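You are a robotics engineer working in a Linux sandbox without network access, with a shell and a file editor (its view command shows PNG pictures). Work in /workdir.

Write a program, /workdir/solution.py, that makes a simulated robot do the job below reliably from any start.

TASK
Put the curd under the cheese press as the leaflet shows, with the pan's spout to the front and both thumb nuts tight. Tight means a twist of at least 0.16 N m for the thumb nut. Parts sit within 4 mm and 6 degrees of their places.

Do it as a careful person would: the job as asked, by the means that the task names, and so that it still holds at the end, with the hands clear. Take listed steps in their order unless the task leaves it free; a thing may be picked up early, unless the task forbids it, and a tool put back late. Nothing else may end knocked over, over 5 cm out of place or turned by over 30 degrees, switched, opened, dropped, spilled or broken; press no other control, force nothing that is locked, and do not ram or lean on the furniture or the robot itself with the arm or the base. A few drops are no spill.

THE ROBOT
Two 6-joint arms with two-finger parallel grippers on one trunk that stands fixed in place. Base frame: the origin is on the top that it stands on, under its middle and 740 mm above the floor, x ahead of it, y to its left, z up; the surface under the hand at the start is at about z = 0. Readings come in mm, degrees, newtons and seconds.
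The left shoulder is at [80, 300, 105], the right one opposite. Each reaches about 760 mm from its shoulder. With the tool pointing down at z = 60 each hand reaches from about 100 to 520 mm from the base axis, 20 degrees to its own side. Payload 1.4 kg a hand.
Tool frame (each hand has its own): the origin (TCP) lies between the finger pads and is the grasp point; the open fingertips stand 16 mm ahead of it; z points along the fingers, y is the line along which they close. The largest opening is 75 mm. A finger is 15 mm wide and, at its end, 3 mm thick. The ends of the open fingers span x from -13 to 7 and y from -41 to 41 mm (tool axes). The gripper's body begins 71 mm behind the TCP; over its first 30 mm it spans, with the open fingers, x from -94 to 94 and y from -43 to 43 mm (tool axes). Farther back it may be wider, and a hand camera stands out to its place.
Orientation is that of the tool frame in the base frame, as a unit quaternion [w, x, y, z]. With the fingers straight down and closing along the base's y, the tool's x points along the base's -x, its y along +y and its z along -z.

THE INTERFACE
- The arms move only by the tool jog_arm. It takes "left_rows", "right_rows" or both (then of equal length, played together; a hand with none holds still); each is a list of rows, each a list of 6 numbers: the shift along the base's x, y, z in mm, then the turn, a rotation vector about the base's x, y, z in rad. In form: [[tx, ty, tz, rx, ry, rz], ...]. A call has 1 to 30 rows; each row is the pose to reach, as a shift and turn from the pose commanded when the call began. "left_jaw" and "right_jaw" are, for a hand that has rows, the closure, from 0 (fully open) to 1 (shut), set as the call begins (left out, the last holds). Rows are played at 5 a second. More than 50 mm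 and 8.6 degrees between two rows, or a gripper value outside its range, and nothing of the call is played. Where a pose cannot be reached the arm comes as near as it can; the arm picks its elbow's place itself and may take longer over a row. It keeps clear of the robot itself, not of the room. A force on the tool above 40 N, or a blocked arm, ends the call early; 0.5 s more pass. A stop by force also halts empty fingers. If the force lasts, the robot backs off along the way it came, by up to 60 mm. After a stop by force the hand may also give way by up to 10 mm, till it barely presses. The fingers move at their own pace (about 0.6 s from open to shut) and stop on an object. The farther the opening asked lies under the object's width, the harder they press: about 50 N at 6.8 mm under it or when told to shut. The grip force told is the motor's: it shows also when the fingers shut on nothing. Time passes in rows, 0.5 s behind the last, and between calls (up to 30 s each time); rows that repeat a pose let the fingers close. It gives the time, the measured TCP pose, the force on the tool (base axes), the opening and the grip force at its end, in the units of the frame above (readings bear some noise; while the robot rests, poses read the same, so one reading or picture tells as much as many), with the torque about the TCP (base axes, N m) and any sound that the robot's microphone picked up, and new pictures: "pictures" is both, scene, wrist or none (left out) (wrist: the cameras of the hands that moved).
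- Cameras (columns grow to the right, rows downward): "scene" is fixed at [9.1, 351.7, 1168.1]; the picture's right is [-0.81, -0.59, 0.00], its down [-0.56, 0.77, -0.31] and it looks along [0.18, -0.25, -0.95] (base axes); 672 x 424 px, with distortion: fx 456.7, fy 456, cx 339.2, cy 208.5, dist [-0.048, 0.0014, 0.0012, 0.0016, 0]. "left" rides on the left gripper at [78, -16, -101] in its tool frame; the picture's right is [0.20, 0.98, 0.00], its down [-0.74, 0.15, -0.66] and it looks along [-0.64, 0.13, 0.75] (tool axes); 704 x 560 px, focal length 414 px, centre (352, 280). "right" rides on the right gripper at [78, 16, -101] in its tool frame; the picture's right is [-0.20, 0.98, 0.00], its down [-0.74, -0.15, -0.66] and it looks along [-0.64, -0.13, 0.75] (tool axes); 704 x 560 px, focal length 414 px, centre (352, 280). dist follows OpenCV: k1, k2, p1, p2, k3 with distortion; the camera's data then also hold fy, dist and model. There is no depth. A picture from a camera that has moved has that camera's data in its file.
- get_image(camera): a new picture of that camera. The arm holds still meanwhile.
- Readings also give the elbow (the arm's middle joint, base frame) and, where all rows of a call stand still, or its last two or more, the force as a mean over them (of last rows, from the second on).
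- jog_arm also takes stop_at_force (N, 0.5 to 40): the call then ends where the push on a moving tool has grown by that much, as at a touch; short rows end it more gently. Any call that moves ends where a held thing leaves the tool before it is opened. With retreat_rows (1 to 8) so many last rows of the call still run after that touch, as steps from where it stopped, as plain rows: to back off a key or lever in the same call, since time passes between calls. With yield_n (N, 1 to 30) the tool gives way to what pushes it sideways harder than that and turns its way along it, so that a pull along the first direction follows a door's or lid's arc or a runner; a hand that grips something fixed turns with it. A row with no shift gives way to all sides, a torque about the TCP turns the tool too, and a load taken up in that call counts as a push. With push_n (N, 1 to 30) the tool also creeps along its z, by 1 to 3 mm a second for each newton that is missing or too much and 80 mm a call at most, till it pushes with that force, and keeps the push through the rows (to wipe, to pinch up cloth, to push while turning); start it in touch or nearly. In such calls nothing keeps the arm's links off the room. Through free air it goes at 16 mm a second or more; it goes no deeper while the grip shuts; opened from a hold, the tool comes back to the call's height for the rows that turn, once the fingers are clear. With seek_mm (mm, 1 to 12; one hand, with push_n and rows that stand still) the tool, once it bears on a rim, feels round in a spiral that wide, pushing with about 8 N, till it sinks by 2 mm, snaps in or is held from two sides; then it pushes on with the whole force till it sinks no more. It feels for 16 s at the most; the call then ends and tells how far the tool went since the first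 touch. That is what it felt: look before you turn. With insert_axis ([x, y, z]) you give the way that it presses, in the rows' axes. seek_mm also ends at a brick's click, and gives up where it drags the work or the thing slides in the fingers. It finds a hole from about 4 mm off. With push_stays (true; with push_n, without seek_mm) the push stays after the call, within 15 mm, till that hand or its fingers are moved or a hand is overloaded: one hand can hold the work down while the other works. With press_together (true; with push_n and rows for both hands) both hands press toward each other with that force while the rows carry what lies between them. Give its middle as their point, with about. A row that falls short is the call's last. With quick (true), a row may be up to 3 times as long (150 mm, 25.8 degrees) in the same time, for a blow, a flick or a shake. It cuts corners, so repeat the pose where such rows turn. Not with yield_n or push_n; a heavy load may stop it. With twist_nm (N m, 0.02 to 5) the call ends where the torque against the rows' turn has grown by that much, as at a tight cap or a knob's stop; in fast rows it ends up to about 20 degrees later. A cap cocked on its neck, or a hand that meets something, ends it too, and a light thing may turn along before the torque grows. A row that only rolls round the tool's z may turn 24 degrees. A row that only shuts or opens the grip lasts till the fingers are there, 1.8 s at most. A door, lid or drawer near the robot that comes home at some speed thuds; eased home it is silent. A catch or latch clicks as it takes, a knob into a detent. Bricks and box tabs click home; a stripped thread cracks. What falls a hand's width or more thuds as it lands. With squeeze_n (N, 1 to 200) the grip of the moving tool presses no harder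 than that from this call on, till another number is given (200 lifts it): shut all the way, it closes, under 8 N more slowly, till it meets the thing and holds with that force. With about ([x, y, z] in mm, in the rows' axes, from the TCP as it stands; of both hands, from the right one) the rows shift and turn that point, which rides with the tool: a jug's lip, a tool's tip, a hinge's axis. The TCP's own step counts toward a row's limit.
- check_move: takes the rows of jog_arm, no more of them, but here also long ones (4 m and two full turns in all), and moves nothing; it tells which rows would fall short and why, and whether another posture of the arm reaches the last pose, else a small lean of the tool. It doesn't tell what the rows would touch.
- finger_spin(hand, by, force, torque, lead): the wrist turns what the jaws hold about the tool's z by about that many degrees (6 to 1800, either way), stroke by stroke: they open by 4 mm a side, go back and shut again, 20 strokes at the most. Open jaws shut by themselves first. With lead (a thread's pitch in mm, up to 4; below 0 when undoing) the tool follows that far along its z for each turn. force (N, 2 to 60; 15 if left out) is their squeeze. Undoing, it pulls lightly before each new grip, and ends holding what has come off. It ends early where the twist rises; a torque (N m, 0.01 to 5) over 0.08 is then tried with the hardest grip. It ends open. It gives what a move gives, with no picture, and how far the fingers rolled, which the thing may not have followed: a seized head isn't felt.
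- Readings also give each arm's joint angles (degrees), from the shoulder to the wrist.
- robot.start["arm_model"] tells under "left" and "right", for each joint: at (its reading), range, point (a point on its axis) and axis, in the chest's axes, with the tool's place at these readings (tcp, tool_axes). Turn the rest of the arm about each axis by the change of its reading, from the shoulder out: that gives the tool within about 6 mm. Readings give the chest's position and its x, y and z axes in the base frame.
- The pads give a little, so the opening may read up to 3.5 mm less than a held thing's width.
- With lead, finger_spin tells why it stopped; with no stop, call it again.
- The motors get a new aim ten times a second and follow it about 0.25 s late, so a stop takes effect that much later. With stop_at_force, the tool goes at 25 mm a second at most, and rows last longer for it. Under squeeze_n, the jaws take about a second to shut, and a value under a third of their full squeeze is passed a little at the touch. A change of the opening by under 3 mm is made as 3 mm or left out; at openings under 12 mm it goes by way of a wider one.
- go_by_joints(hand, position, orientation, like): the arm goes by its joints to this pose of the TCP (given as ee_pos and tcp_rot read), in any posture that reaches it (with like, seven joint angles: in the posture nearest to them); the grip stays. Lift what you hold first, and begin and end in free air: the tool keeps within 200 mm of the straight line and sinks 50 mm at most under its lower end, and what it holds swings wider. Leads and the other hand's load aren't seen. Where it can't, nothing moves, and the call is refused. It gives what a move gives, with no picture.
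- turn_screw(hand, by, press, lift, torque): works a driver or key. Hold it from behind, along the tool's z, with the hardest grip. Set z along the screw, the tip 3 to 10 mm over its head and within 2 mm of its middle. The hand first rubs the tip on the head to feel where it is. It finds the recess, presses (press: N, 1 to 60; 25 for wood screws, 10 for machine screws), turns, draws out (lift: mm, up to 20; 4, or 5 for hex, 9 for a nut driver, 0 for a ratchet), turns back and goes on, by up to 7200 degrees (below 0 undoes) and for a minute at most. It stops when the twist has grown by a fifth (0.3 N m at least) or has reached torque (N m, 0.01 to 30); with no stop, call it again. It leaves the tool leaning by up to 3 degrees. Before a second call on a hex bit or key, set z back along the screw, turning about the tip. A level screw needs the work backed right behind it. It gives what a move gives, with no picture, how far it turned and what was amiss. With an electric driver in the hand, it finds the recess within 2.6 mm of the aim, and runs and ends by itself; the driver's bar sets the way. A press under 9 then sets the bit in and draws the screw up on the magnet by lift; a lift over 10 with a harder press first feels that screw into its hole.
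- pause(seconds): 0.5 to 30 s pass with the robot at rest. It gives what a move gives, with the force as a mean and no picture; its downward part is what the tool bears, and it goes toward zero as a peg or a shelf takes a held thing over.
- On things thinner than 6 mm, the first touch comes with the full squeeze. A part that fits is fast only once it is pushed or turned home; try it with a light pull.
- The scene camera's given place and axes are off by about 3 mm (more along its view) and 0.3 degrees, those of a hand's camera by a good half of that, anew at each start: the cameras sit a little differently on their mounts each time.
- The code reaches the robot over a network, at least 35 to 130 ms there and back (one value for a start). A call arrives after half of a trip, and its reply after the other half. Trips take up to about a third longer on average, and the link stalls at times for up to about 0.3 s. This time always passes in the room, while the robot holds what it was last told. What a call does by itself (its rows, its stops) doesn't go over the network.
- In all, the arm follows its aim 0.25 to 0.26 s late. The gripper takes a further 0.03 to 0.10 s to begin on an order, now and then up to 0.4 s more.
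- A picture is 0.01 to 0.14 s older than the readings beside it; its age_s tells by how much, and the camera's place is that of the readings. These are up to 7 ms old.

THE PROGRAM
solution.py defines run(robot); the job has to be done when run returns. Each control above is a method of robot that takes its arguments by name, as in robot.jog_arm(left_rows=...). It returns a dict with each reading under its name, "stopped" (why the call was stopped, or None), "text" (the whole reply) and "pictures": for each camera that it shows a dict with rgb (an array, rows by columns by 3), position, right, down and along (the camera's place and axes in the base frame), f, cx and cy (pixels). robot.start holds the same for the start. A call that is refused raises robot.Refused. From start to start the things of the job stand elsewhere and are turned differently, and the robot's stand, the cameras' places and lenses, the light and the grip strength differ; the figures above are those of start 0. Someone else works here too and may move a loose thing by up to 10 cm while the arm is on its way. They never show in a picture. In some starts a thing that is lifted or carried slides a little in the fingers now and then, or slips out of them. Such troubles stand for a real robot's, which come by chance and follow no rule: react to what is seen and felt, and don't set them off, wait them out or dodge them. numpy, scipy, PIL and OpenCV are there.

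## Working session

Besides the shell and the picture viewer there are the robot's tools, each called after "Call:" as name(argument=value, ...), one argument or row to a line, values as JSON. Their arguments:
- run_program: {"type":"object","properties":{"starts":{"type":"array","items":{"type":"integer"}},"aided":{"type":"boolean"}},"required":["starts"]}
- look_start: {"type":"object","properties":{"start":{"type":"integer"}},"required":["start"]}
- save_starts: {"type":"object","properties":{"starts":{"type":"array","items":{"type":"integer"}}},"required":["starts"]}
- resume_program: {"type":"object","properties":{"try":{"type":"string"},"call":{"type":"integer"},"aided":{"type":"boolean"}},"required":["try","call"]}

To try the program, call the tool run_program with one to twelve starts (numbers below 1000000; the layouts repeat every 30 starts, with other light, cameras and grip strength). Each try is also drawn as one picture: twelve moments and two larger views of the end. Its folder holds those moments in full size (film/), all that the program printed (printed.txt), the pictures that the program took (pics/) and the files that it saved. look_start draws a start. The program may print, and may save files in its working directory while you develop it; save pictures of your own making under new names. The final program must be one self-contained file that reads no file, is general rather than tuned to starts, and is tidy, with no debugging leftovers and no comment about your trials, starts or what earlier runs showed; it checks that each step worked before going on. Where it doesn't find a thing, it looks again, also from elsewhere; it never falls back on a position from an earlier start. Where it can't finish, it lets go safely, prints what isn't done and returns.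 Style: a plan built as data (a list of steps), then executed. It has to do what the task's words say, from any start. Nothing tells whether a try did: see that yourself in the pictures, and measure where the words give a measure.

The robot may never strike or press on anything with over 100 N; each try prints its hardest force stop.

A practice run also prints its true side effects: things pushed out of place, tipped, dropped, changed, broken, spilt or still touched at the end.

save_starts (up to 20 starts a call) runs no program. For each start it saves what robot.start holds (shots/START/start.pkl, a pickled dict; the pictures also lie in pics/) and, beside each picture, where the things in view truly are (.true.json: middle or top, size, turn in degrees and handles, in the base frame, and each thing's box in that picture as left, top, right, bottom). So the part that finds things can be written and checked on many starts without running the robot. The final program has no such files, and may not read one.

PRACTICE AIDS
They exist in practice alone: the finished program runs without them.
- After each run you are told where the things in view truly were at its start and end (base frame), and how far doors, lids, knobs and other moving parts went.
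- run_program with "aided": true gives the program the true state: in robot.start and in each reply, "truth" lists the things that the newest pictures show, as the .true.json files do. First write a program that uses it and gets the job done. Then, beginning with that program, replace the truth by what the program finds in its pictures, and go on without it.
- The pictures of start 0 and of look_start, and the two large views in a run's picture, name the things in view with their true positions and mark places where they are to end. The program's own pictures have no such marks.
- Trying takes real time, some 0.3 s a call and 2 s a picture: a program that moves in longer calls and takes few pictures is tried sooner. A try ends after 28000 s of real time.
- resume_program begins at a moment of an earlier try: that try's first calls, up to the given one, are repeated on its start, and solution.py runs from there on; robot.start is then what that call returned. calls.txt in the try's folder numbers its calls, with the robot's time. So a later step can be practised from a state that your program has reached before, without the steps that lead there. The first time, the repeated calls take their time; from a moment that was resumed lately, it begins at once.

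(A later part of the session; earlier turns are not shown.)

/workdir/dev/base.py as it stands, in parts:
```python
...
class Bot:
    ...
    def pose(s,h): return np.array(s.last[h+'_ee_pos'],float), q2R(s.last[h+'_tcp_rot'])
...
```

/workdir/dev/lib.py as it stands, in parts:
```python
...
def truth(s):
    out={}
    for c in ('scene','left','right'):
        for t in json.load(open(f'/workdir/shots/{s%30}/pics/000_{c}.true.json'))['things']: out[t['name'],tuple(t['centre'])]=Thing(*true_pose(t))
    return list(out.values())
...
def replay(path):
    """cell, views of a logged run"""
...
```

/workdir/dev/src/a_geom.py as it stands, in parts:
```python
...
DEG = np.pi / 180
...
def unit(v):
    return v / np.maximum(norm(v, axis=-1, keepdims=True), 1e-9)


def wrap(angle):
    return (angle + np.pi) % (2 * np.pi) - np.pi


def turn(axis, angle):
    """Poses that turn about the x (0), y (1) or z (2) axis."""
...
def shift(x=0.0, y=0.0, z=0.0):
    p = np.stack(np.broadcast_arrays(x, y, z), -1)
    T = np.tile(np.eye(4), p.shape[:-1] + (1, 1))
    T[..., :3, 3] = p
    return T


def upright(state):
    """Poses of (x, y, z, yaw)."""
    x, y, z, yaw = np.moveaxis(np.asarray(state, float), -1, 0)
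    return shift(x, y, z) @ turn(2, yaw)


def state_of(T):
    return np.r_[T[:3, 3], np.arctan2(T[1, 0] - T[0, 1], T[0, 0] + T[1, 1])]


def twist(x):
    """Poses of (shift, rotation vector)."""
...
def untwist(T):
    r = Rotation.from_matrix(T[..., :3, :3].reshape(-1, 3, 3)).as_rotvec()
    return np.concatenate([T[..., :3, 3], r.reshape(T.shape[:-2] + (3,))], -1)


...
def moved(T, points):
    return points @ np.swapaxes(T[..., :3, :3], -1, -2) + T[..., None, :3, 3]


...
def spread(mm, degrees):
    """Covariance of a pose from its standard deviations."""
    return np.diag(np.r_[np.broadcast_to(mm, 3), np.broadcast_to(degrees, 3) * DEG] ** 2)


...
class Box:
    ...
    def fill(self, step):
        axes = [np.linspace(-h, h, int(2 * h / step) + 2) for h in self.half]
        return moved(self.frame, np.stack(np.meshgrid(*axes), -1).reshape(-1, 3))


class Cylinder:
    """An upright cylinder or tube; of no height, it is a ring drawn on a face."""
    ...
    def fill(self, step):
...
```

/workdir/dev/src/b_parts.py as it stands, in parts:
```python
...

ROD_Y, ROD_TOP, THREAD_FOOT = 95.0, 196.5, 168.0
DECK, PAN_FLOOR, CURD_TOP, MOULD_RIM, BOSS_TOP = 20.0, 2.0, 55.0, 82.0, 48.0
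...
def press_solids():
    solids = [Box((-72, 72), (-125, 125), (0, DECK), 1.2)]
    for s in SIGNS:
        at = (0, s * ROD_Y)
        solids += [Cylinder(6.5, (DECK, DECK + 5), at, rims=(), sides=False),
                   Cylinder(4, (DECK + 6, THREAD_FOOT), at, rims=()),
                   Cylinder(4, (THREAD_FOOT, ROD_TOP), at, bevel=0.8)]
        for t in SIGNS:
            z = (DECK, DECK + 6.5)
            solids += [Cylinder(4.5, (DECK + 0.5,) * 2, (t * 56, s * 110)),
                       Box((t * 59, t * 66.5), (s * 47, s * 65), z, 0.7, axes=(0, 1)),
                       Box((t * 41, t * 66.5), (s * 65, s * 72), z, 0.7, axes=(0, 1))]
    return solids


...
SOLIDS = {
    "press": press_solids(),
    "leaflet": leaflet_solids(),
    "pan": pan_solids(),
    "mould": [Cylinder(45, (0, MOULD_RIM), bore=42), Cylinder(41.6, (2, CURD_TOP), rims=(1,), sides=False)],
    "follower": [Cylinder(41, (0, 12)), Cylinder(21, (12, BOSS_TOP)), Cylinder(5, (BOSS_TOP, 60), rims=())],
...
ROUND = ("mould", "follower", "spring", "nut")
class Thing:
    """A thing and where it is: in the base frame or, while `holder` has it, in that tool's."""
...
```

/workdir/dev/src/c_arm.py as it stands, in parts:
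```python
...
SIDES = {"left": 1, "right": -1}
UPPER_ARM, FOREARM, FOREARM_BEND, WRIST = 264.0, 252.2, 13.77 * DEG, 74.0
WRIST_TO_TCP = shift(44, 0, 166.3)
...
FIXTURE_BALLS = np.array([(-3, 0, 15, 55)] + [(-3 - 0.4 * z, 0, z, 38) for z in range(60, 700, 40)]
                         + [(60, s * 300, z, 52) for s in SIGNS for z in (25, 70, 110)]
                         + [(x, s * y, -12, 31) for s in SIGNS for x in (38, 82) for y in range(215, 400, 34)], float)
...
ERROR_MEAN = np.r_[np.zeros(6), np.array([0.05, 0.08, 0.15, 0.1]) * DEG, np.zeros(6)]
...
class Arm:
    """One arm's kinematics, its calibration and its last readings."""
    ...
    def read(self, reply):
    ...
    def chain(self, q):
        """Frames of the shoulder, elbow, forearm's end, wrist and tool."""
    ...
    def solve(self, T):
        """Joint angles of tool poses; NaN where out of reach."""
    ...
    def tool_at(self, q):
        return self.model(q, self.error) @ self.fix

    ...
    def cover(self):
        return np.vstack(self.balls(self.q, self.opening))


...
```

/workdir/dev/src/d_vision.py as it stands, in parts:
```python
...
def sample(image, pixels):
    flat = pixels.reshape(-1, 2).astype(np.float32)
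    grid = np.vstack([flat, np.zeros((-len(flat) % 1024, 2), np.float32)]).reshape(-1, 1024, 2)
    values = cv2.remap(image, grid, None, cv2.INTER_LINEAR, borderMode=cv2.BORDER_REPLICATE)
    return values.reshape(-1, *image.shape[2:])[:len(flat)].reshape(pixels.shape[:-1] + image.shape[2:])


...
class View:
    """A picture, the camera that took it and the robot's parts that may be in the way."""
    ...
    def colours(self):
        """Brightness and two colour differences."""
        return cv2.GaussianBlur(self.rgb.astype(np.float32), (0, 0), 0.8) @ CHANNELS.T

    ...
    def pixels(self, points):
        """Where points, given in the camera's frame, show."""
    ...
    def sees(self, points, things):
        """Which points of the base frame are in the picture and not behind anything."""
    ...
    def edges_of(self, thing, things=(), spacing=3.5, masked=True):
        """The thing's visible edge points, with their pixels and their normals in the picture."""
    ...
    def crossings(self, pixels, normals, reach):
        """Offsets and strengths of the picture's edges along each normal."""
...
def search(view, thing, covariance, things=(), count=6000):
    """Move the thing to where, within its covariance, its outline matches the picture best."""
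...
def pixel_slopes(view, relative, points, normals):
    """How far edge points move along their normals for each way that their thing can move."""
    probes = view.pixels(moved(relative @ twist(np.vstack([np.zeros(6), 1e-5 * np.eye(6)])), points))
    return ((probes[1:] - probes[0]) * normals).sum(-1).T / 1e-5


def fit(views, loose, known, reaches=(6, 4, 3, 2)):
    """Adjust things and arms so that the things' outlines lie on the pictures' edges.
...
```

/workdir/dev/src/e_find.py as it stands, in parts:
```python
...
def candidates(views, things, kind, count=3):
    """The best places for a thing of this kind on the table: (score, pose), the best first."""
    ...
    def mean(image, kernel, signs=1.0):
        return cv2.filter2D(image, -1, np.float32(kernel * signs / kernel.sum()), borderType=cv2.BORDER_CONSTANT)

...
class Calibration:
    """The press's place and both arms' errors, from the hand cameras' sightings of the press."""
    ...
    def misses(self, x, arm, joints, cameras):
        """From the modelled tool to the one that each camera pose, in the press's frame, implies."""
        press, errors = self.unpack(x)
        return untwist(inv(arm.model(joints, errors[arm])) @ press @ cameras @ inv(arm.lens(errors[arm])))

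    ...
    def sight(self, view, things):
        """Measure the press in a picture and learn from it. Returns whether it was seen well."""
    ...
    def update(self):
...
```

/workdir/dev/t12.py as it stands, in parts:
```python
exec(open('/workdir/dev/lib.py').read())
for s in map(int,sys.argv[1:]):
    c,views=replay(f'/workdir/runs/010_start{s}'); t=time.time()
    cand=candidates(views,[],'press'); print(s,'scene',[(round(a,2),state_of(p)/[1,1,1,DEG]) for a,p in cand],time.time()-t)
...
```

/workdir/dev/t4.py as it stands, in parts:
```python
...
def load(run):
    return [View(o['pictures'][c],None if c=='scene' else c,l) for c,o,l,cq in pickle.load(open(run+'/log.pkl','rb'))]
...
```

```bash
cd /workdir/dev; cat > t14.py <<'E'
exec(open('/workdir/dev/lib.py').read())
out=[]
for s in range(10):
    c,views=replay(f'/workdir/runs/010_start{s}')
    press=Thing('press',candidates(views,[],'press')[0][1]); cal=Calibration(c.arms,press)
    slab=SOLIDS['press'][0].fill(20); todo=views[1:]
    while todo:
        fr=[v.sees(moved(press.pose,slab),[]).mean() for v in todo]; i=int(np.argmax(fr)); v=todo.pop(i)
        if max(fr)<0.3: break
        if cal.sight(v,[press]): out.append((s,views.index(v),v.arm.hand,v.q,cal.sightings[-1][2]))
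        else: print('rej',s,views.index(v),max(fr))
    print(s,state_of(press.pose)/[1,1,1,DEG],len(cal.sightings))
pickle.dump(out,open('sight.pkl','wb'))
E
python t14.py; python - <<'E'
import pickle
l=pickle.load(open('/workdir/runs/010_start3/log.pkl','rb'))
for n,k,o in l:
    if n=='get_image': print({a:b for a,b in o['pictures'][k['camera']].items() if a not in('rgb','position','right','down','along')})
E
```

```text
0 [304.19 -16.74  -0.09   0.32] 10
1 [301.26 -17.96  -0.26   0.95] 10
2 [302.66 -20.09  -0.16  -0.11] 10
3 [297.53  75.54  -0.24  -0.74] 10
4 [248.95  86.94  -0.38   2.76] 9
5 [ 299.64 -117.08   -0.45    1.03] 10
6 [304.88 -19.65  -0.37   0.42] 9
7 [ 309.69 -115.59    0.03    1.76] 9
8 [240.06  30.73   0.07   1.81] 10
9 [309.67 -54.94   0.16   2.77] 8
{'f': 431.3, 'cx': 339.2, 'cy': 208.5, 'fy': 430.7, 'dist': array([-0.048 ,  0.0014,  0.0012,  0.0016,  0.    ]), 'model': 'radial', 'age_s': 0.042}
{'f': 413.5, 'cx': 352.0, 'cy': 280.0, 'age_s': 0.049}
{'f': 413.5, 'cx': 352.0, 'cy': 280.0, 'age_s': 0.041}
{'f': 413.5, 'cx': 352.0, 'cy': 280.0, 'age_s': 0.033}
{'f': 413.5, 'cx': 352.0, 'cy': 280.0, 'age_s': 0.049}
{'f': 413.5, 'cx': 352.0, 'cy': 280.0, 'age_s': 0.031}
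{'f': 413.5, 'cx': 352.0, 'cy': 280.0, 'age_s': 0.017}
{'f': 413.5, 'cx': 352.0, 'cy': 280.0, 'age_s': 0.048}
{'f': 413.5, 'cx': 352.0, 'cy': 280.0, 'age_s': 0.039}
{'f': 413.5, 'cx': 352.0, 'cy': 280.0, 'age_s': 0.041}
{'f': 413.5, 'cx': 352.0, 'cy': 280.0, 'age_s': 0.023}
{'f': 413.5, 'cx': 352.0, 'cy': 280.0, 'age_s': 0.048}
{'f': 413.5, 'cx': 352.0, 'cy': 280.0, 'age_s': 0.04}
{'f': 413.5, 'cx': 352.0, 'cy': 280.0, 'age_s': 0.038}
{'f': 413.5, 'cx': 352.0, 'cy': 280.0, 'age_s': 0.025}
```

```bash
cd /workdir/dev; cat > t15.py <<'E'
exec(open('/workdir/dev/lib.py').read())
S=pickle.load(open('sight.pkl','rb')); press=Thing('press',np.eye(4))
def fields(P):
    x,y,z=P.T; ax,ay=abs(x),abs(y); sx,sy=np.sign(x),np.sign(y); o=0*x
    rod=np.hypot(x,ay-95)<4.5; screw=np.hypot(ax-56,ay-110)<5; slab=(ax>70)|(ay>123); br=~rod&~screw&~slab
    V=lambda m,a,b,c: np.c_[a,b,c]*m[:,None]
    F={'slabx':V(slab,sx,o,o),'slaby':V(slab,o,sy,o),'slabfoot':V(slab&(z<5),o,o,o+1),'slabtop':V(slab&(z>15),o,o,o+1),
       'rodr':V(rod&(z<168),x/4,(y-95*sy)/4,o),'thrr':V(rod&(z>=168),x/4,(y-95*sy)/4,o),'rodtop':V(rod&(z>195),o,o,o+1),'thrfoot':V(rod&(abs(z-168.4)<0.5),o,o,o+1),
       'scx':V(screw,sx,o,o),'scy':V(screw,o,sy,o),'scr':V(screw,(x-56*sx)/4.5,(y-110*sy)/4.5,o),
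       'bx59':V(br&(abs(ax-59)<.8),sx,o,o),'bx66':V(br&(abs(ax-66.5)<.8),sx,o,o),'bx41':V(br&(abs(ax-41)<.8),sx,o,o),
       'by47':V(br&(abs(ay-47)<.8),o,sy,o),'by65':V(br&(abs(ay-65)<.8),o,sy,o),'by72':V(br&(abs(ay-72)<.8),o,sy,o),'btop':V(br&(z>25),o,o,o+1),'bfoot':V(br&(z<22),o,o,o+1)}
    return F,dict(rod=rod,screw=screw,slab=slab,br=br)
rows=[]; cur=None
for s,i,h,q,C in S:
    if s!=cur: c,views=replay(f'/workdir/runs/010_start{s}'); cur=s
    v=views[i]; v.fixed=C; v.arm=None
    P,u,n=v.edges_of(press); rel=inv(C); J=pixel_slopes(v,rel,P,n)
    off,st=v.crossings(u,n,3); F,g=fields(P)
    G=[((v.pixels(moved(rel,P+1e-3*d))-u)*n).sum(1)/1e-3 for d in F.values()]
    d=u-v.centre; r2=(d**2).sum(1)/413.5**2
    G+=[(d*n).sum(1)/100,(d*n).sum(1)*r2/100,n[:,0],n[:,1]]
    b=sample(v.colours[...,0],u+2*n)-sample(v.colours[...,0],u-2*n); G.append(-np.tanh(b/25))
    rows.append((J,np.array(G).T,off,st,g))
names=list(F)+['f%','k1%','cx','cy','bleed']
for free in (names,[n for n in names if n not in('f%','k1%','cx','cy')]):
    m=np.array([n in free for n in names]); x=np.zeros(m.sum()); xs=[np.zeros(6) for r in rows]
    for it,w in enumerate([1.5,1.2,1,.8,.7,.6,.6,.6]):
        A=np.eye(len(x))*0.5; B=np.zeros(len(x)); keep=[]; cost=0
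        for (J,G,off,st,g),xi in zip(rows,xs):
            G=G[:,m]; near=1/(1+((off-(J@xi+G@x)[:,None])/w)**2); mer=(st/.12).clip(0,1)*near; k=mer.argmax(1); e=np.arange(len(k)); W=(mer*near)[e,k]; y=off[e,k]; cost+=mer[e,k].mean()
            Hi=inv(J.T@(J*W[:,None])+1e-6*np.eye(6)); K=J.T@(G*W[:,None]); b=J.T@(W*y)
            A+=G.T@(G*W[:,None])-K.T@Hi@K; B+=G.T@(W*y)-K.T@Hi@b; keep.append((Hi,K,b))
        x=np.linalg.solve(A,B); xs=[Hi@(b-K@x) for Hi,K,b in keep]
    print(cost/len(rows),{n:(round(a,2),round(b,2)) for n,a,b in zip(free,x.tolist(),np.sqrt(np.diag(inv(A))).tolist())})
E
python t15.py
```

```text
Traceback (most recent call last):
  File "/workdir/dev/t15.py", line 18, in <module>
    off,st=v.crossings(u,n,3); F,g=fields(P)
           ~~~~~~~~~~~^^^^^^^
  File "/workdir/dev/src/d_vision.py", line 109, in crossings
    profile = sum(sample(self.colours, line + sideways * s) for s in (-1.2, 0, 1.2)) / 3
              ~~~^^^^^^^^^^^^^^^^^^^^^^^^^^^^^^^^^^^^^^^^^^^^^^^^^^^^^^^^^^^^^^^^^^^
  File "/workdir/dev/src/d_vision.py", line 109, in <genexpr>
    profile = sum(sample(self.colours, line + sideways * s) for s in (-1.2, 0, 1.2)) / 3
                  ~~~~~~^^^^^^^^^^^^^^^^^^^^^^^^^^^^^^^^^^^
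  File "/workdir/dev/src/d_vision.py", line 28, in sample
    values = cv2.remap(image, grid, None, cv2.INTER_LINEAR, borderMode=cv2.BORDER_REPLICATE)
cv2.error: OpenCV(4.12.0) /io/opencv/modules/imgproc/src/imgwarp.cpp:1703: error: (-215:Assertion failed) !_map1.empty() in function 'remap'
```

```bash
cd /workdir/dev; sed -i 's/v=views\[i\]; v.fixed=C; v.arm=None/v=views[i]; v.blockers=np.c_[moved(C@inv(v.camera),v.blockers[:,:3]),v.blockers[:,3]]; v.fixed=C; v.arm=None/' t15.py; python t15.py
```

```text
0.6854390955669855 {'slabx': (0.1, 0.03), 'slaby': (0.16, 0.05), 'slabfoot': (-0.25, 0.1), 'slabtop': (-0.61, 0.06), 'rodr': (-0.23, 0.01), 'thrr': (-0.1, 0.02), 'rodtop': (-0.78, 0.14), 'thrfoot': (0.61, 0.13), 'scx': (0.13, 0.04), 'scy': (0.25, 0.05), 'scr': (-0.11, 0.03), 'bx59': (0.18, 0.04), 'bx66': (0.31, 0.04), 'bx41': (0.38, 0.07), 'by47': (0.22, 0.06), 'by65': (0.18, 0.04), 'by72': (0.62, 0.04), 'btop': (0.29, 0.07), 'bfoot': (0.3, 0.1), 'f%': (-0.45, 0.12), 'k1%': (-0.11, 0.07), 'cx': (-0.06, 0.18), 'cy': (0.14, 0.26), 'bleed': (0.02, 0.02)}
0.6849329101944741 {'slabx': (0.08, 0.03), 'slaby': (0.11, 0.04), 'slabfoot': (-0.24, 0.1), 'slabtop': (-0.62, 0.06), 'rodr': (-0.24, 0.01), 'thrr': (-0.1, 0.02), 'rodtop': (-0.72, 0.14), 'thrfoot': (0.62, 0.13), 'scx': (0.1, 0.04), 'scy': (0.2, 0.05), 'scr': (-0.12, 0.03), 'bx59': (0.15, 0.04), 'bx66': (0.3, 0.04), 'bx41': (0.34, 0.07), 'by47': (0.19, 0.06), 'by65': (0.14, 0.04), 'by72': (0.58, 0.04), 'btop': (0.31, 0.07), 'bfoot': (0.36, 0.1), 'bleed': (0.02, 0.02)}
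```

```bash
cd /workdir/dev; python - <<'E'
s=open('src/b_parts.py').read()
s=s.replace("95.0, 196.5, 168.0","95.0, 196.0, 168.5").replace("(0, DECK), 1.2)]","(0, DECK), 2)]")
s=s.replace("Cylinder(4, (DECK + 6, THREAD_FOOT)","Cylinder(3.8, (DECK + 6, THREAD_FOOT)").replace("Cylinder(4, (THREAD_FOOT, ROD_TOP), at, bevel=0.8)","Cylinder(3.9, (THREAD_FOOT, ROD_TOP), at, bevel=1)")
s=s.replace("z = (DECK, DECK + 6.5)","z = (DECK, DECK + 7)").replace("t * 66.5","t * 66.7").replace("s * 72), z","s * 72.5), z").replace("Cylinder(4.5, (DECK + 0.5,)","Cylinder(4.4, (DECK + 0.5,)")
open('src/b_parts.py','w').write(s)
E
python t14.py; python t15.py
cat > t16.py <<'E'
exec(open('/workdir/dev/lib.py').read())
from scipy.sparse import lil_matrix
S=pickle.load(open('sight.pkl','rb')); arms={h:Arm(h) for h in SIDES}
by={}
for s,i,h,q,C in S: by.setdefault(s,[]).append((i,h,q,C))
res={}
for s,L in by.items():
    a,h,q,C=L[0]; T=arms[h].tool_at(q)@arms[h].mount@inv(C)
    cal=Calibration(list(arms.values()),Thing('press',upright(state_of(T)*[1,1,0,1])))
    cal.sightings=[(arms[h],q,C,inv(np.linalg.cholesky(spread(1.1,.2)))) for i,h,q,C in L]; cal.update()
    for (i,h,q,C) in L: res.setdefault(i,[]).append(cal.misses(cal.x,arms[h],q,C)/[1,1,1,DEG,DEG,DEG])
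    print(s,*[np.r_[a.error[:10]/DEG,a.error[10:13]] for a in arms.values()])
    for a in arms.values(): a.error=ERROR_MEAN.copy()
for i in sorted(res): print(i,len(res[i]),np.mean(res[i],0),np.std(res[i],0))
E
python t16.py
```

```text
0 [303.88 -16.57  -0.07   0.3 ] 10
1 [301.15 -17.93  -0.22   0.96] 10
2 [302.52 -19.97  -0.12  -0.11] 10
3 [297.29  75.78  -0.21  -0.74] 10
4 [249.01  87.29  -0.4    2.74] 9
5 [ 299.43 -116.88   -0.4     1.05] 10
6 [304.8  -19.11  -0.34   0.41] 9
7 [ 309.62 -115.49    0.08    1.79] 9
8 [240.17  31.11   0.09   1.83] 10
9 [309.42 -54.66   0.2    2.78] 8
0.6833263854571234 {'slabx': (0.22, 0.03), 'slaby': (0.34, 0.05), 'slabfoot': (-0.36, 0.1), 'slabtop': (-0.32, 0.06), 'rodr': (-0.04, 0.01), 'thrr': (0.01, 0.02), 'rodtop': (-0.18, 0.11), 'thrfoot': (-0.05, 0.12), 'scx': (0.14, 0.04), 'scy': (0.26, 0.05), 'scr': (-0.02, 0.03), 'bx59': (0.18, 0.04), 'bx66': (0.15, 0.04), 'bx41': (0.28, 0.07), 'by47': (0.2, 0.06), 'by65': (0.18, 0.04), 'by72': (0.13, 0.04), 'btop': (-0.21, 0.06), 'bfoot': (0.35, 0.1), 'f%': (-0.5, 0.12), 'k1%': (-0.11, 0.07), 'cx': (-0.01, 0.18), 'cy': (0.26, 0.26), 'bleed': (0.01, 0.01)}
0.682636925865858 {'slabx': (0.18, 0.03), 'slaby': (0.29, 0.04), 'slabfoot': (-0.37, 0.1), 'slabtop': (-0.33, 0.06), 'rodr': (-0.05, 0.01), 'thrr': (0.01, 0.02), 'rodtop': (-0.13, 0.11), 'thrfoot': (-0.07, 0.12), 'scx': (0.11, 0.04), 'scy': (0.2, 0.04), 'scr': (-0.03, 0.03), 'bx59': (0.14, 0.04), 'bx66': (0.13, 0.04), 'bx41': (0.24, 0.07), 'by47': (0.17, 0.06), 'by65': (0.13, 0.04), 'by72': (0.09, 0.04), 'btop': (-0.2, 0.06), 'bfoot': (0.41, 0.1), 'bleed': (0.01, 0.01)}
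0 [-0.82  0.13 -0.11 -0.81 -0.3  -2.88  0.03  0.08  0.14  0.07  0.19  0.08  0.14] [-0.27  0.33 -0.14 -1.54 -0.7   2.36  0.02  0.08  0.14  0.04 -0.75  0.11  0.17]
1 [-0.84  0.37  0.01  0.11  1.09  0.78  0.03  0.09  0.14  0.06  0.14 -1.07 -0.03] [ 1.01  0.16 -0.7  -1.67  1.56 -2.07  0.04  0.06  0.13  0.07  0.44 -0.17 -0.53]
2 [-0.59  0.85 -0.59 -0.51 -0.06  0.05  0.04  0.07  0.13  0.03 -0.7   0.38 -0.12] [-1.6   0.01  0.91 -1.69 -2.31  0.23  0.03  0.12  0.13  0.05  0.6   0.19  0.86]
3 [-0.63  0.12 -0.4  -0.07 -2.14  0.13  0.03  0.08  0.14  0.05 -1.85 -0.12 -0.95] [-1.3  -0.04  0.59  0.93 -0.5  -0.88  0.03  0.11  0.14  0.05  0.05 -0.15  0.01]
4 [-2.96  0.12  0.45  1.75 -0.01 -0.18  0.03  0.11  0.14  0.03 -0.01 -1.12 -0.16] [ 2.71  1.53 -1.44 -4.55 -0.01 -5.31  0.04  0.04  0.11  0.08  1.42 -1.65 -0.13]
5 [-1.99  0.07  0.7   0.93 -2.   -0.97  0.03  0.11  0.13  0.12  0.99 -0.86  0.55] [ 0.24  0.84 -0.99  0.1  -1.27 -5.57  0.03  0.06  0.14  0.    0.72 -0.11 -0.36]
6 [ 0.2   0.7  -0.34 -1.44  2.19  0.54  0.03  0.09  0.12  0.02 -0.53 -1.29  0.18] [-0.11  0.88 -0.4  -1.56 -0.7  -6.21  0.02  0.08  0.12 -0.03 -0.57 -2.13 -0.14]
7 [-1.94  0.67  0.58 -0.52  0.08  1.37  0.02  0.11  0.13  0.07 -0.14 -0.62  1.13] [ 2.03  0.09 -0.47 -4.78  0.91 -2.48  0.02  0.07  0.1   0.09  0.01 -0.7   0.12]
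8 [-2.3  -0.28  0.7   3.73 -1.17 -1.68  0.04  0.11  0.17  0.05 -0.63 -1.27 -1.02] [ 1.44  0.03  0.51 -1.27  0.97 -3.87  0.03  0.1   0.13  0.02  2.08 -0.19 -0.02]
9 [-2.56  0.18  0.21  1.37  2.5  -1.07  0.03  0.09  0.15  0.04 -0.51 -0.7  -0.39] [ 2.77 -0.31 -0.18 -6.25 -0.15  2.4   0.04  0.08  0.11  0.16  0.81  0.61  0.42]
2 2 [ 2.76  0.32 -0.94  0.2   0.51 -0.36] [0.34 0.8  0.36 0.08 0.18 0.17]
3 10 [ 2.61 -0.14 -1.29  0.25  0.47 -0.2 ] [0.76 0.93 0.38 0.11 0.26 0.14]
4 10 [ 0.67 -0.07 -0.73  0.16  0.02 -0.06] [1.05 0.38 0.44 0.1  0.14 0.07]
5 8 [-0.64  0.14  0.29 -0.13 -0.38 -0.08] [0.2  0.74 0.43 0.05 0.06 0.05]
6 10 [-0.49  0.12  0.67 -0.2  -0.04  0.  ] [0.9  0.38 0.19 0.13 0.07 0.08]
7 10 [-1.16 -0.61  1.17  0.03  0.12  0.3 ] [0.66 0.34 0.51 0.09 0.08 0.12]
9 2 [ 1.89 -0.09 -1.23 -0.23  0.55  0.57] [0.76 0.34 0.19 0.05 0.37 0.37]
10 9 [ 2.17  0.63 -1.06 -0.25  0.38  0.21] [1.2  0.9  0.53 0.12 0.28 0.15]
11 10 [-0.15  1.29  0.33  0.06  0.01  0.19] [2.33 3.29 1.71 0.49 0.2  0.43]
12 6 [-0.28 -0.35  0.48  0.16 -0.38  0.06] [1.27 0.9  0.43 0.19 0.15 0.07]
13 8 [-0.27 -0.08  0.38  0.16 -0.1  -0.03] [0.39 0.63 0.56 0.12 0.05 0.1 ]
14 10 [-1.49  0.33  0.8  -0.04  0.19 -0.28] [0.67 0.46 0.5  0.14 0.11 0.15]
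```

```bash
cd /workdir/dev; cat > t17.py <<'E'
exec(open('/workdir/dev/lib.py').read())
for s in map(int,sys.argv[1:]):
    c,views=replay(f'/workdir/runs/010_start{s}')
    press=Thing('press',candidates(views,[],'press')[0][1]); cal=Calibration(c.arms,press)
    slab=SOLIDS['press'][0].fill(20); todo=views[1:]
    while todo:
        fr=[v.sees(moved(press.pose,slab),[]).mean() for v in todo]; i=int(np.argmax(fr)); v=todo.pop(i)
        if max(fr)<0.3: break
        cal.sight(v,[press])
    things=[press]; tr=truth(s); t0=time.time(); print(s,'press',state_of(press.pose)/[1,1,1,DEG],'scene',state_of(candidates(views[:1],[],'press')[0][1])/[1,1,1,DEG])
    for kind in list(MARKS)[1:]:
        n=1+(kind in('nut','spring')); cand=candidates(views,things,kind); txt=f'  {kind} '
        for sc,p in cand[:n]:
            things.append(Thing(kind,p)); t=min([t for t in tr if t.kind==kind],key=lambda t:norm(t.pose[:2,3]-p[:2,3]))
            txt+=f'{sc:.2f} {(p-t.pose)[:2,3].round()} '+('' if kind in ROUND else f'{wrap(state_of(p)-state_of(t.pose))[3]/DEG:.0f} ')
        print(txt,'next %.2f'%cand[n][0])
    print(time.time()-t0)
E
python t17.py 0 4 9
```

```text
0 press [303.88 -16.57  -0.07   0.3 ] scene [290. -14.   0.   0.]
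  leaflet 0.77 [-92.   0.] 0  next 0.26
  mould 0.27 [-97. 413.]  next 0.21
  bar 0.86 [-4.  7.] -180  next 0.19
  follower 0.78 [-1. -1.]  next 0.10
  pan 0.55 [ 292. -506.] -118  next 0.54
  nut 0.83 [1. 8.] 0.81 [-2.  9.]  next 0.06
  spring 0.64 [9. 1.] 0.62 [8. 0.]  next 0.27
12.665144681930542
4 press [249.02  87.28  -0.4    2.74] scene [250.  80.   0.   0.]
  leaflet 0.67 [-92.  22.] 2  next 0.39
  mould 0.72 [18.  5.]  next 0.34
  bar 0.75 [-14.  21.] 3  next 0.20
  follower 0.82 [23. 18.]  next 0.10
  pan 0.67 [-11.  13.] 5  next 0.55
  nut 0.78 [-16.  -5.] 0.53 [-16.   9.]  next 0.09
  spring 0.51 [ 6. 12.] 0.31 [-80. 498.]  next 0.24
13.832125663757324
9 press [308.84 -54.51   0.18   2.7 ] scene [296. -70.   0.   0.]
  leaflet 0.76 [-84.  26.] 4  next 0.25
  mould 0.66 [40. 18.]  next 0.25
  bar 0.40 [ 2. 31.] 5  next 0.17
  follower 0.43 [17. 24.]  next 0.07
  pan 0.74 [ 5. 13.] -180  next 0.53
  nut 0.73 [-12.  20.] 0.68 [-5. 19.]  next 0.08
  spring 0.62 [-140.  -86.] 0.61 [20. 20.]  next 0.28
12.055255889892578
```

```bash
cd /workdir/dev; cat > t18.py <<'E'
exec(open('/workdir/dev/lib.py').read())
S=pickle.load(open('sight.pkl','rb')); arms={h:Arm(h) for h in SIDES}
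D={(s,i):(h,q,C) for s,i,h,q,C in S}
for a,b in ((3,4),(4,5),(10,11),(11,12)):
  for s in (0,1,2,3,4,8,9):
    if (s,a) in D and (s,b) in D:
        h,q0,C0=D[s,a]; h,q1,C1=D[s,b]; A=arms[h]
        # remove the small changes of the other joints
        qq=q0.copy(); qq[0]=q1[0]
        C1=C1@inv(A.tool_at(q1)@A.mount)@(A.tool_at(qq)@A.mount)
        M=C1@inv(C0); r=untwist(M)[3:]; ax=unit(r)*np.sign(r[2])
        p=np.linalg.lstsq((np.eye(3)-M[:3,:3])[:,:2],M[:3,3]-(np.eye(3)-M[:3,:3])[:,2]*105,rcond=None)[0]
        print(a,s,'dq %.2f meas %.2f'%((q1-q0)[0]/DEG,norm(r)/DEG),'axis tilt',ax[:2]/DEG,'pt',p,'rise %.1f'%(M[:3,3]@ax))
E
python t18.py; python - <<'E'
import pickle
for s in (0,4,9):
    l=pickle.load(open(f'/workdir/runs/010_start{s}/log.pkl','rb')); d=l[0][2]
    print({k:v for k,v in d.items() if 'chest' in k or 'elbow' in k or 'ee_pos' in k})
E
```

```text
3 0 dq 27.95 meas 28.09 axis tilt [-1.25 -0.31] pt [-234.58  320.01] rise -0.2
3 1 dq 28.14 meas 28.13 axis tilt [-1.08 -0.05] pt [-231.04  321.23] rise 0.5
3 2 dq 27.62 meas 27.53 axis tilt [-1.81 -0.56] pt [-234.33  322.92] rise 0.9
3 3 dq 28.36 meas 28.29 axis tilt [-0.63 -0.27] pt [-236.57  223.62] rise -0.8
3 4 dq 27.79 meas 27.76 axis tilt [-0.82 -0.32] pt [-173.32  221.38] rise -0.7
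3 8 dq 27.62 meas 27.54 axis tilt [0.27 0.26] pt [-166.67  272.88] rise -2.7
3 9 dq 28.60 meas 28.49 axis tilt [-1.05 -0.05] pt [-225.37  366.58] rise -0.5
4 0 dq 28.17 meas 28.04 axis tilt [-1.06 -0.3 ] pt [-239.43  318.95] rise 0.5
4 1 dq 27.89 meas 27.89 axis tilt [-0.91 -0.31] pt [-231.21  320.46] rise 0.1
4 2 dq 28.95 meas 28.87 axis tilt [-1.42 -0.36] pt [-237.95  322.9 ] rise -0.1
4 8 dq 28.21 meas 28.27 axis tilt [-1.31 -0.31] pt [-168.81  272.64] rise 3.3
4 9 dq 27.54 meas 27.60 axis tilt [-1.31 -0.03] pt [-225.14  367.42] rise 0.6
10 0 dq 28.06 meas 28.01 axis tilt [-0.93  0.27] pt [-238.99 -284.46] rise -0.9
10 1 dq 28.33 meas 28.40 axis tilt [-0.3 -0.2] pt [-239.79 -274.49] rise -1.7
10 2 dq 27.88 meas 27.92 axis tilt [-1.    0.18] pt [-235.97 -285.05] rise -2.0
10 3 dq 27.72 meas 27.86 axis tilt [-1.13  0.2 ] pt [-227.16 -379.7 ] rise 0.1
10 8 dq 28.37 meas 28.21 axis tilt [-1.68 -0.15] pt [-186.34 -325.94] rise 0.0
10 9 dq 28.61 meas 28.66 axis tilt [0.09 0.48] pt [-261.27 -235.07] rise 0.3
11 0 dq 27.83 meas 27.81 axis tilt [-1.17  0.68] pt [-241.33 -285.05] rise 0.5
11 1 dq 28.52 meas 28.33 axis tilt [-0.79  0.31] pt [-244.63 -276.75] rise 1.4
11 2 dq 28.47 meas 28.48 axis tilt [-2.05  0.58] pt [-234.19 -281.08] rise 2.7
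11 3 dq 28.19 meas 28.13 axis tilt [-1.28  0.15] pt [-226.75 -381.95] rise 0.4
11 4 dq 28.97 meas 28.96 axis tilt [ 0.38 -4.5 ] pt [-207.77 -388.58] rise -5.9
11 8 dq 27.64 meas 27.82 axis tilt [-1.2   0.28] pt [-182.92 -326.04] rise 0.3
{'left_ee_pos': [397.0, 296.7, 110.5], 'left_elbow': [194.9, 298.8, 343.0], 'right_ee_pos': [396.6, -296.3, 118.9], 'right_elbow': [197.8, -298.9, 340.8], 'chest position': [-0.0, -0.2, 105.2], 'chest axes': [[1.0, 0.0, 0.0], [0.0, 1.0, 0.0], [0.0, 0.0, 1.0]]}
{'left_ee_pos': [398.5, 296.4, 111.4], 'left_elbow': [195.1, 299.0, 343.1], 'right_ee_pos': [398.5, -297.1, 126.4], 'right_elbow': [198.1, -298.9, 340.8], 'chest position': [0.0, 0.1, 104.9], 'chest axes': [[1.0, 0.0, 0.0], [0.0, 1.0, 0.0], [0.0, 0.0, 1.0]]}
{'left_ee_pos': [397.9, 296.7, 116.4], 'left_elbow': [194.9, 298.9, 342.9], 'right_ee_pos': [398.3, -296.0, 127.6], 'right_elbow': [196.9, -299.1, 342.1], 'chest position': [-0.0, -0.1, 105.0], 'chest axes': [[1.0, 0.0, 0.0], [0.0, 1.0, 0.0], [0.0, 0.0, 1.0]]}
```

```bash
cd /workdir/dev; cat > t19.py <<'E'
exec(open('/workdir/dev/lib.py').read())
S=pickle.load(open('sight.pkl','rb'))
ims=[]
for s,guess in ((0,[299,-20,0,0]),(1,[294,-22,0,0])):
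    c,views=replay(f'/workdir/runs/010_start{s}'); tr=[t for t in truth(s) if t.kind not in('spring',)]
    for s2,i,h,q,C in S:
        if s2!=s or i not in (3,4,5,10,11,12): continue
        v=views[i]; a=v.arm; press=Thing('press',upright(guess))
        a.fix=np.eye(4); a.fix=inv(a.tool_at(q))@press.pose@C@inv(a.mount); base=a.fix.copy()
        # locate each thing in the press frame, camera fixed as measured from the press
        txt=''
        for t in tr:
            u=Thing(t.kind,t.pose.copy())
            if len(v.edges_of(u,tr[:0])[0])<25: continue
            cov=spread([6,6,.01],[.01,.01,1.5]); search(v,u,cov,[press]); sh,_=fit([v],{u:(spread([6,6,6],[.01,.01,2]),u.pose)},[])
            if sh[u]>.6: txt+=f' {t.kind}{(u.pose-t.pose)[:3,3].round(1)}'
        print(s,i,txt)
E
python t19.py
```

```text
0 4  mould[ 3.7  0.3 -1.1] leaflet[5.5 0.4 0. ]
0 11  pan[ 4.1 -0.7 -0. ] mould[ 3.9  0.3 -1.1] follower[ 4.8 -0.4  0.7] leaflet[5.8 0.3 0.1]
0 10  mould[ 3.9  0.2 -0.9] follower[ 5.4 -0.8 -0.6] leaflet[5.4 0.4 0.1]
0 3  pan[ 4.5  0.1 -1.7] bar[ 3.5 -0.8  0.3] leaflet[ 5.3  0.3 -0.2]
0 5  mould[ 4.2 -0.2 -2.6] follower[ 4.7 -0.5 -1.1] leaflet[ 5.1 -0.4 -0.3]
0 12  pan[ 6.2  1.9 -3.8] mould[ 2.7  0.4 -0.6] bar[ 3.5 -1.  -1.4] nut[ 3.6 -1.9 -0.7] leaflet[ 5.7  1.1 -0.8]
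1 4  pan[-1.3 -1.  -0. ] mould[-1.  -2.1 -1.4] bar[-1.  -1.6  0.4] leaflet[ 2.  -2.  -0.4]
1 11  mould[-1.6 -1.8 -1. ] bar[-0.9 -1.5 -1.8] leaflet[ 0.2 -1.6  0. ]
1 10  mould[-1.5 -2.1 -0.6] follower[-0.9 -1.4  1.5] leaflet[-2.2 -1.2  4.2]
1 3  pan[-1.4 -1.8 -3.9] bar[-0.6 -1.7 -0.2] leaflet[ 1.4 -3.1  0.9]
1 5  mould[-0.6 -2.1 -2. ] follower[-0.2 -2.2 -0.9] leaflet[-0.5 -1.8  1.6]
1 12  pan[ 1.1 -1.8 -3.7] mould[-1.2 -1.4 -2. ] bar[-0.7 -1.8 -3.1] nut[-3.5 -5.3 -0.4] leaflet[-2.7 -2.1  0.6]
```

```bash
cd /workdir/dev; cat > t20.py <<'E'
exec(open('/workdir/dev/lib.py').read())
S=pickle.load(open('sight.pkl','rb')); P={}
for s in range(10):
    c,views=replay(f'/workdir/runs/010_start{s}'); tr=[t for t in truth(s) if t.kind not in('spring','leaflet')]
    L=[x for x in S if x[0]==s]; sc=views[0]
    g=state_of(candidates(views,[],'press')[0][1]); g[3]=0
    for rep in range(2):
        A=[];B=[]
        for s2,i,h,q,C in L:
            if i not in (3,4,5,10,11,12,7,14): continue
            v=views[i]; a=v.arm; press=Thing('press',upright(g))
            a.fix=np.eye(4); a.fix=inv(a.tool_at(q))@press.pose@C@inv(a.mount)
            for t in tr:
                u=Thing(t.kind,t.pose.copy())
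                if len(v.edges_of(u,[press])[0])<35: continue
                search(v,u,spread([8,8,.01],[.01,.01,1.5]),[press],2000); sh,_=fit([v],{u:(spread([6,6,.01],[.01,.01,2]),u.pose)},[])
                if sh[u]>.7: A.append((inv(press.pose)@u.pose)[:3,3]); B.append(t.pose[:2,3])
        A=np.array(A);B=np.array(B)
        r=least_squares(lambda x:(moved(upright([x[0],x[1],0,x[2]/300]),A)[:,:2]-B).ravel(),g[[0,1,3]],loss='cauchy'); g=np.array([r.x[0],r.x[1],0,r.x[2]/300])
    print(s,g/[1,1,1,DEG],len(A),np.median(abs(r.fun)).round(2)); P[s]=g
pickle.dump(P,open('press.pkl','wb'))
# dense views of start 0
log=pickle.load(open('/workdir/runs/006_start0/log.pkl','rb')); arms={h:Arm(h) for h in SIDES}
press=Thing('press',upright(P[0])); cal=Calibration(list(arms.values()),press); vs=[]
for cam,o,last,_ in log:
    if cam=='scene': continue
    for a in arms.values(): a.read(last)
    vs.append(View(o['pictures'][cam],arms[cam],np.vstack([FIXTURE_BALLS]+[a.cover() for a in arms.values() if a.hand!=cam])))
slab=SOLIDS['press'][0].fill(20); vs.sort(key=lambda v:-v.sees(moved(press.pose,slab),[]).mean()); out=[]
for v in vs:
    if v.sees(moved(press.pose,slab),[]).mean()>.4 and cal.sight(v,[press]): out.append((100,0,v.arm.hand,v.q,cal.sightings[-1][2],cal.sightings[-1][3]))
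print(len(out),state_of(press.pose)); pickle.dump(out,open('sight0.pkl','wb'))
E
python t20.py
```

```text
0 [295.38 -19.85   0.    -0.03] 20 0.6
1 [295.52 -20.22   0.    -0.02] 22 0.57
2 [295.19 -20.13   0.     0.  ] 24 0.24
3 [295.28  80.53   0.    -0.06] 16 0.33
4 [244.95  80.27   0.     0.  ] 13 0.72
5 [ 295.21 -119.65    0.      0.01] 16 0.42
6 [295.39 -19.98   0.     0.01] 20 0.36
7 [ 295.07 -119.88    0.     -0.02] 20 0.25
8 [245.45  30.33   0.     0.01] 18 0.47
9 [295.33 -70.     0.     0.05] 21 0.66
44 [303.66 -16.82  -0.04   0.01]
```

```bash
cd /workdir/dev; cat > t21.py <<'E'
exec(open('/workdir/dev/lib.py').read())
from scipy.sparse import lil_matrix
S=pickle.load(open('sight.pkl','rb'))+[(0,)+x[1:5] for x in pickle.load(open('sight0.pkl','rb'))]; P=pickle.load(open('press.pkl','rb'))
P={s:np.r_[np.round(g[:2]/5)*5+[.3,0],0,0] for s,g in P.items()}
arms={h:Arm(h) for h in SIDES}; G={}
for s,i,h,q,C in S:
    if (s,i)==(4,11): continue
    G.setdefault((s,h),[]).append((q,upright(P[s])@C,i))
G={k:tuple(map(np.array,zip(*v))) for k,v in G.items()}
def moments(a,q):
    fr=a.chain(q); J=[f[...,:3,3] for f in fr[:4]]; hand=(fr[4]@shift(-34,0,-96))[...,:3,3]
    W=[((J[0]+J[1])/2,14),((J[1]+J[2])/2,10),(J[3],6),(hand,8)]
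    M=[sum(np.cross(p-J[j],[0,0,-n/1000]) for p,n in W[j:]) for j in range(4)]
    return fr,M
names=['bfx','bfy','btx','bty','bx','by','bz','s2','s3','s4','s5','l2','l3','l4','t4','ua','fa','wr','mx','my','mz','mrx','mry','mrz','g1','g2','g3','g4','g5','g6']
def model(a,q,e,g):
    g=dict(zip(names,g)); fr,M=moments(a,q); sd=a.side
    ax=fr[0][...,:3,1]; a5=-sd*fr[3][...,:3,0]; d=lambda u,v:(u*v).sum(-1)
    q=q+e[:6]*DEG+(q-np.array([0,0,90,0,90,0])*DEG)*np.array([g['g%d'%k] for k in range(1,7)])/100
    q=q+np.c_[0*q[:,0],g['s2']*d(M[0],ax),g['s3']*d(M[1],ax),g['s4']*d(M[2],ax),g['s5']*d(M[3],a5),0*q[:,0]]*DEG
    q=q.T
    root=a.root@shift(g['bx'],g['by']*sd,g['bz'])@turn(0,(g['bfx']*M[0][:,0]+g['btx']*sd)*DEG)@turn(1,(g['bfy']*M[0][:,1]+g['bty'])*DEG)
    sh=root@turn(2,-sd*q[0])@shift(20)@turn(1,q[1])@turn(0,g['l2']*DEG*d(M[0],fr[0][...,:3,0]))
    el=sh@shift(z=UPPER_ARM+g['ua'])@turn(1,q[2]-FOREARM_BEND)@turn(2,g['l3']*DEG*d(M[1],fr[1][...,:3,2]))
    en=el@shift(z=FOREARM+g['fa'])@turn(1,q[3]+FOREARM_BEND)@turn(0,g['l4']*DEG*d(M[2],fr[2][...,:3,0]))@turn(2,g['t4']*DEG*d(M[2],fr[2][...,:3,2]))
    T=en@shift(z=WRIST+g['wr'])@turn(0,-sd*(q[4]-np.pi/2))@turn(2,-sd*q[5])@WRIST_TO_TCP
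    lens=a.mount@twist(np.r_[e[6:9]+[sd*g['mx'],g['my'],g['mz']],(e[9:12]+[g['mrx'],sd*g['mry'],sd*g['mrz']])*DEG])
    return T,lens
keys=list(G); SP=np.r_[1,1,1.5,2,2,3,[1.2]*3,[.2]*3]
def run(free,show=False):
    idx=[names.index(n) for n in free]
    def parts(x):
        g=np.zeros(len(names)); g[idx]=x[:len(idx)]; out=[]
        for k,key in enumerate(keys):
            e=x[len(idx)+12*k:][:12]; q,C,_=G[key]; T,lens=model(arms[key[1]],q,e*SP,g)
            out.append((e,untwist(inv(T)@C@inv(lens))/[1,1,1,DEG,DEG,DEG]))
        return out
    def f(x): return np.concatenate([np.r_[e,(m/[.8,.8,.8,.15,.15,.15]).ravel()] for e,m in parts(x)]+[x[:len(idx)]/5])
    x0=np.zeros(len(idx)+12*len(keys)); sp=lil_matrix((len(f(x0)),len(x0))); r=0; sp[:,:len(idx)]=1
    for k,key in enumerate(keys): n=12+6*len(G[key][0]); sp[r:r+n,len(idx)+12*k:len(idx)+12*k+12]=1; r+=n
    x=x0
    from scipy.optimize._numdiff import approx_derivative
    for it in range(5):
        J=approx_derivative(f,x,sparsity=sp,method='2-point',abs_step=1e-5).toarray(); r=f(x); w=1/np.sqrt(1+r*r/4); H=J.T@(J*w[:,None]); x=x-np.linalg.solve(H,J.T@(w*r))
    p=parts(x); m=np.vstack([m for e,m in p]); sd=np.sqrt(np.diag(inv(H)))
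    print('cost %.0f'%(8*(np.sqrt(1+f(x)**2/4)-1)).sum(),'rms',1.48*np.median(abs(m),0),' '.join(f'{n}={v:.2f}±{s:.2f}' for n,v,s in zip(free,x,sd)))
    if show:
        E=np.array([e*SP for e,m in p]); print(E[:,:9].round(1)); print(E.mean(0),E.std(0))
base=['s2','s3','s4','s5']
run(base); run(base+['bfx']); run(base+['bty','btx']); run(base+['bfx','bfy','bty','btx']); run(names,True)
E
python t21.py
```

```text
cost 3357 rms [1.81 1.44 1.52 0.3  0.2  0.17] s2=0.00±0.01 s3=0.28±0.05 s4=-0.79±0.13 s5=-0.14±0.09
cost 2681 rms [1.6  1.28 1.04 0.19 0.18 0.23] s2=-0.21±0.01 s3=0.21±0.05 s4=-0.37±0.12 s5=-0.46±0.09 bfx=0.49±0.02
cost 1911 rms [1.18 0.95 0.84 0.16 0.11 0.12] s2=0.10±0.01 s3=0.11±0.05 s4=0.27±0.12 s5=0.70±0.10 bty=-1.07±0.03 btx=0.19±0.02
cost 1910 rms [1.19 0.97 0.85 0.16 0.11 0.12] s2=0.18±0.09 s3=0.11±0.05 s4=0.27±0.12 s5=0.75±0.11 bfx=-0.08±0.08 bfy=-0.08±0.09 bty=-1.05±0.04 btx=0.21±0.03
cost 1879 rms [1.13 0.82 0.81 0.16 0.11 0.12] bfx=-0.45±0.25 bfy=-0.48±0.26 btx=0.28±0.04 bty=-1.00±0.06 bx=-0.31±0.37 by=0.73±0.34 bz=-0.57±1.94 s2=0.69±0.29 s3=-0.03±0.09 s4=0.28±0.21 s5=-0.25±2.27 l2=0.71±0.44 l3=0.36±0.71 l4=-0.79±2.05 t4=0.52±0.37 ua=-1.56±1.68 fa=-1.72±1.25 wr=0.81±2.05 mx=0.98±1.33 my=0.64±0.72 mz=-0.31±0.92 mrx=-0.01±0.06 mry=-0.40±0.40 mrz=0.45±0.47 g1=-0.02±0.08 g2=-1.74±0.99 g3=0.19±0.56 g4=-0.12±0.40 g5=-0.91±0.70 g6=0.08±0.05
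[[ 0.1 -0.4 -0.1 -0.2 -0.7 -1.3  0.6  1.   0.8]
 [ 0.1 -0.9  1.  -1.3 -1.   3.9 -1.5  3.5 -2.2]
 [-1.   0.5 -0.4  0.8  0.1  1.1 -0.1 -1.8  0.1]
 [ 1.4 -0.6 -0.5 -1.   1.6 -0.1 -0.5  1.6 -1.2]
 [-0.2  0.2 -0.4  0.1 -0.5  1.5 -0.4  1.9 -1. ]
 [-1.2 -0.5  1.2 -1.1 -2.8  1.5  0.4  1.2  0.4]
 [-1.2 -0.2 -0.2  0.3 -2.5  1.1 -2.   0.3 -1.8]
 [-1.6  0.7 -0.2  1.5 -1.4 -0.6  0.  -2.2  0.8]
 [-1.3  1.5 -1.2  2.7 -0.9 -0.1 -0.1 -6.8  1.7]
 [ 3.6  0.1 -1.4 -3.2  1.  -1.4  0.3 -0.9 -2.1]
 [-0.2  0.3 -0.8  0.7 -1.5 -4.1  0.2  1.9 -1.1]
 [-2.2  0.9 -0.2  1.5 -3.1 -1.1  0.7 -2.9  1.2]
 [ 0.8 -0.  -0.1 -0.6  1.7  1.8 -0.3  0.1 -0.2]
 [ 0.7 -0.1 -0.  -0.7 -0.8 -4.4 -1.7 -0.  -0.6]
 [ 1.5 -1.3 -0.3 -3.4  1.2 -1.  -3.7  6.3  0.7]
 [-1.2  0.5  0.4  0.3 -1.   1.6 -0.4 -1.   1.8]
 [ 0.5  0.1  0.2 -0.7  0.7 -2.1  1.3 -0.4  0.4]
 [-3.4  1.5 -0.5  3.9 -2.8 -2.7 -1.9 -4.4 -0.4]
 [ 1.9 -2.7  0.8 -4.6  0.2  4.7 -0.1 12.3  0.8]
 [-0.6  1.3 -1.1  2.   1.5 -0.6  0.  -4.   1.5]]
[-0.18  0.05 -0.18 -0.14 -0.55 -0.11 -0.46  0.29 -0.03  0.    0.18  0.21] [1.55 0.97 0.68 2.   1.5  2.28 1.14 3.97 1.22 0.15 0.22 0.28]
```

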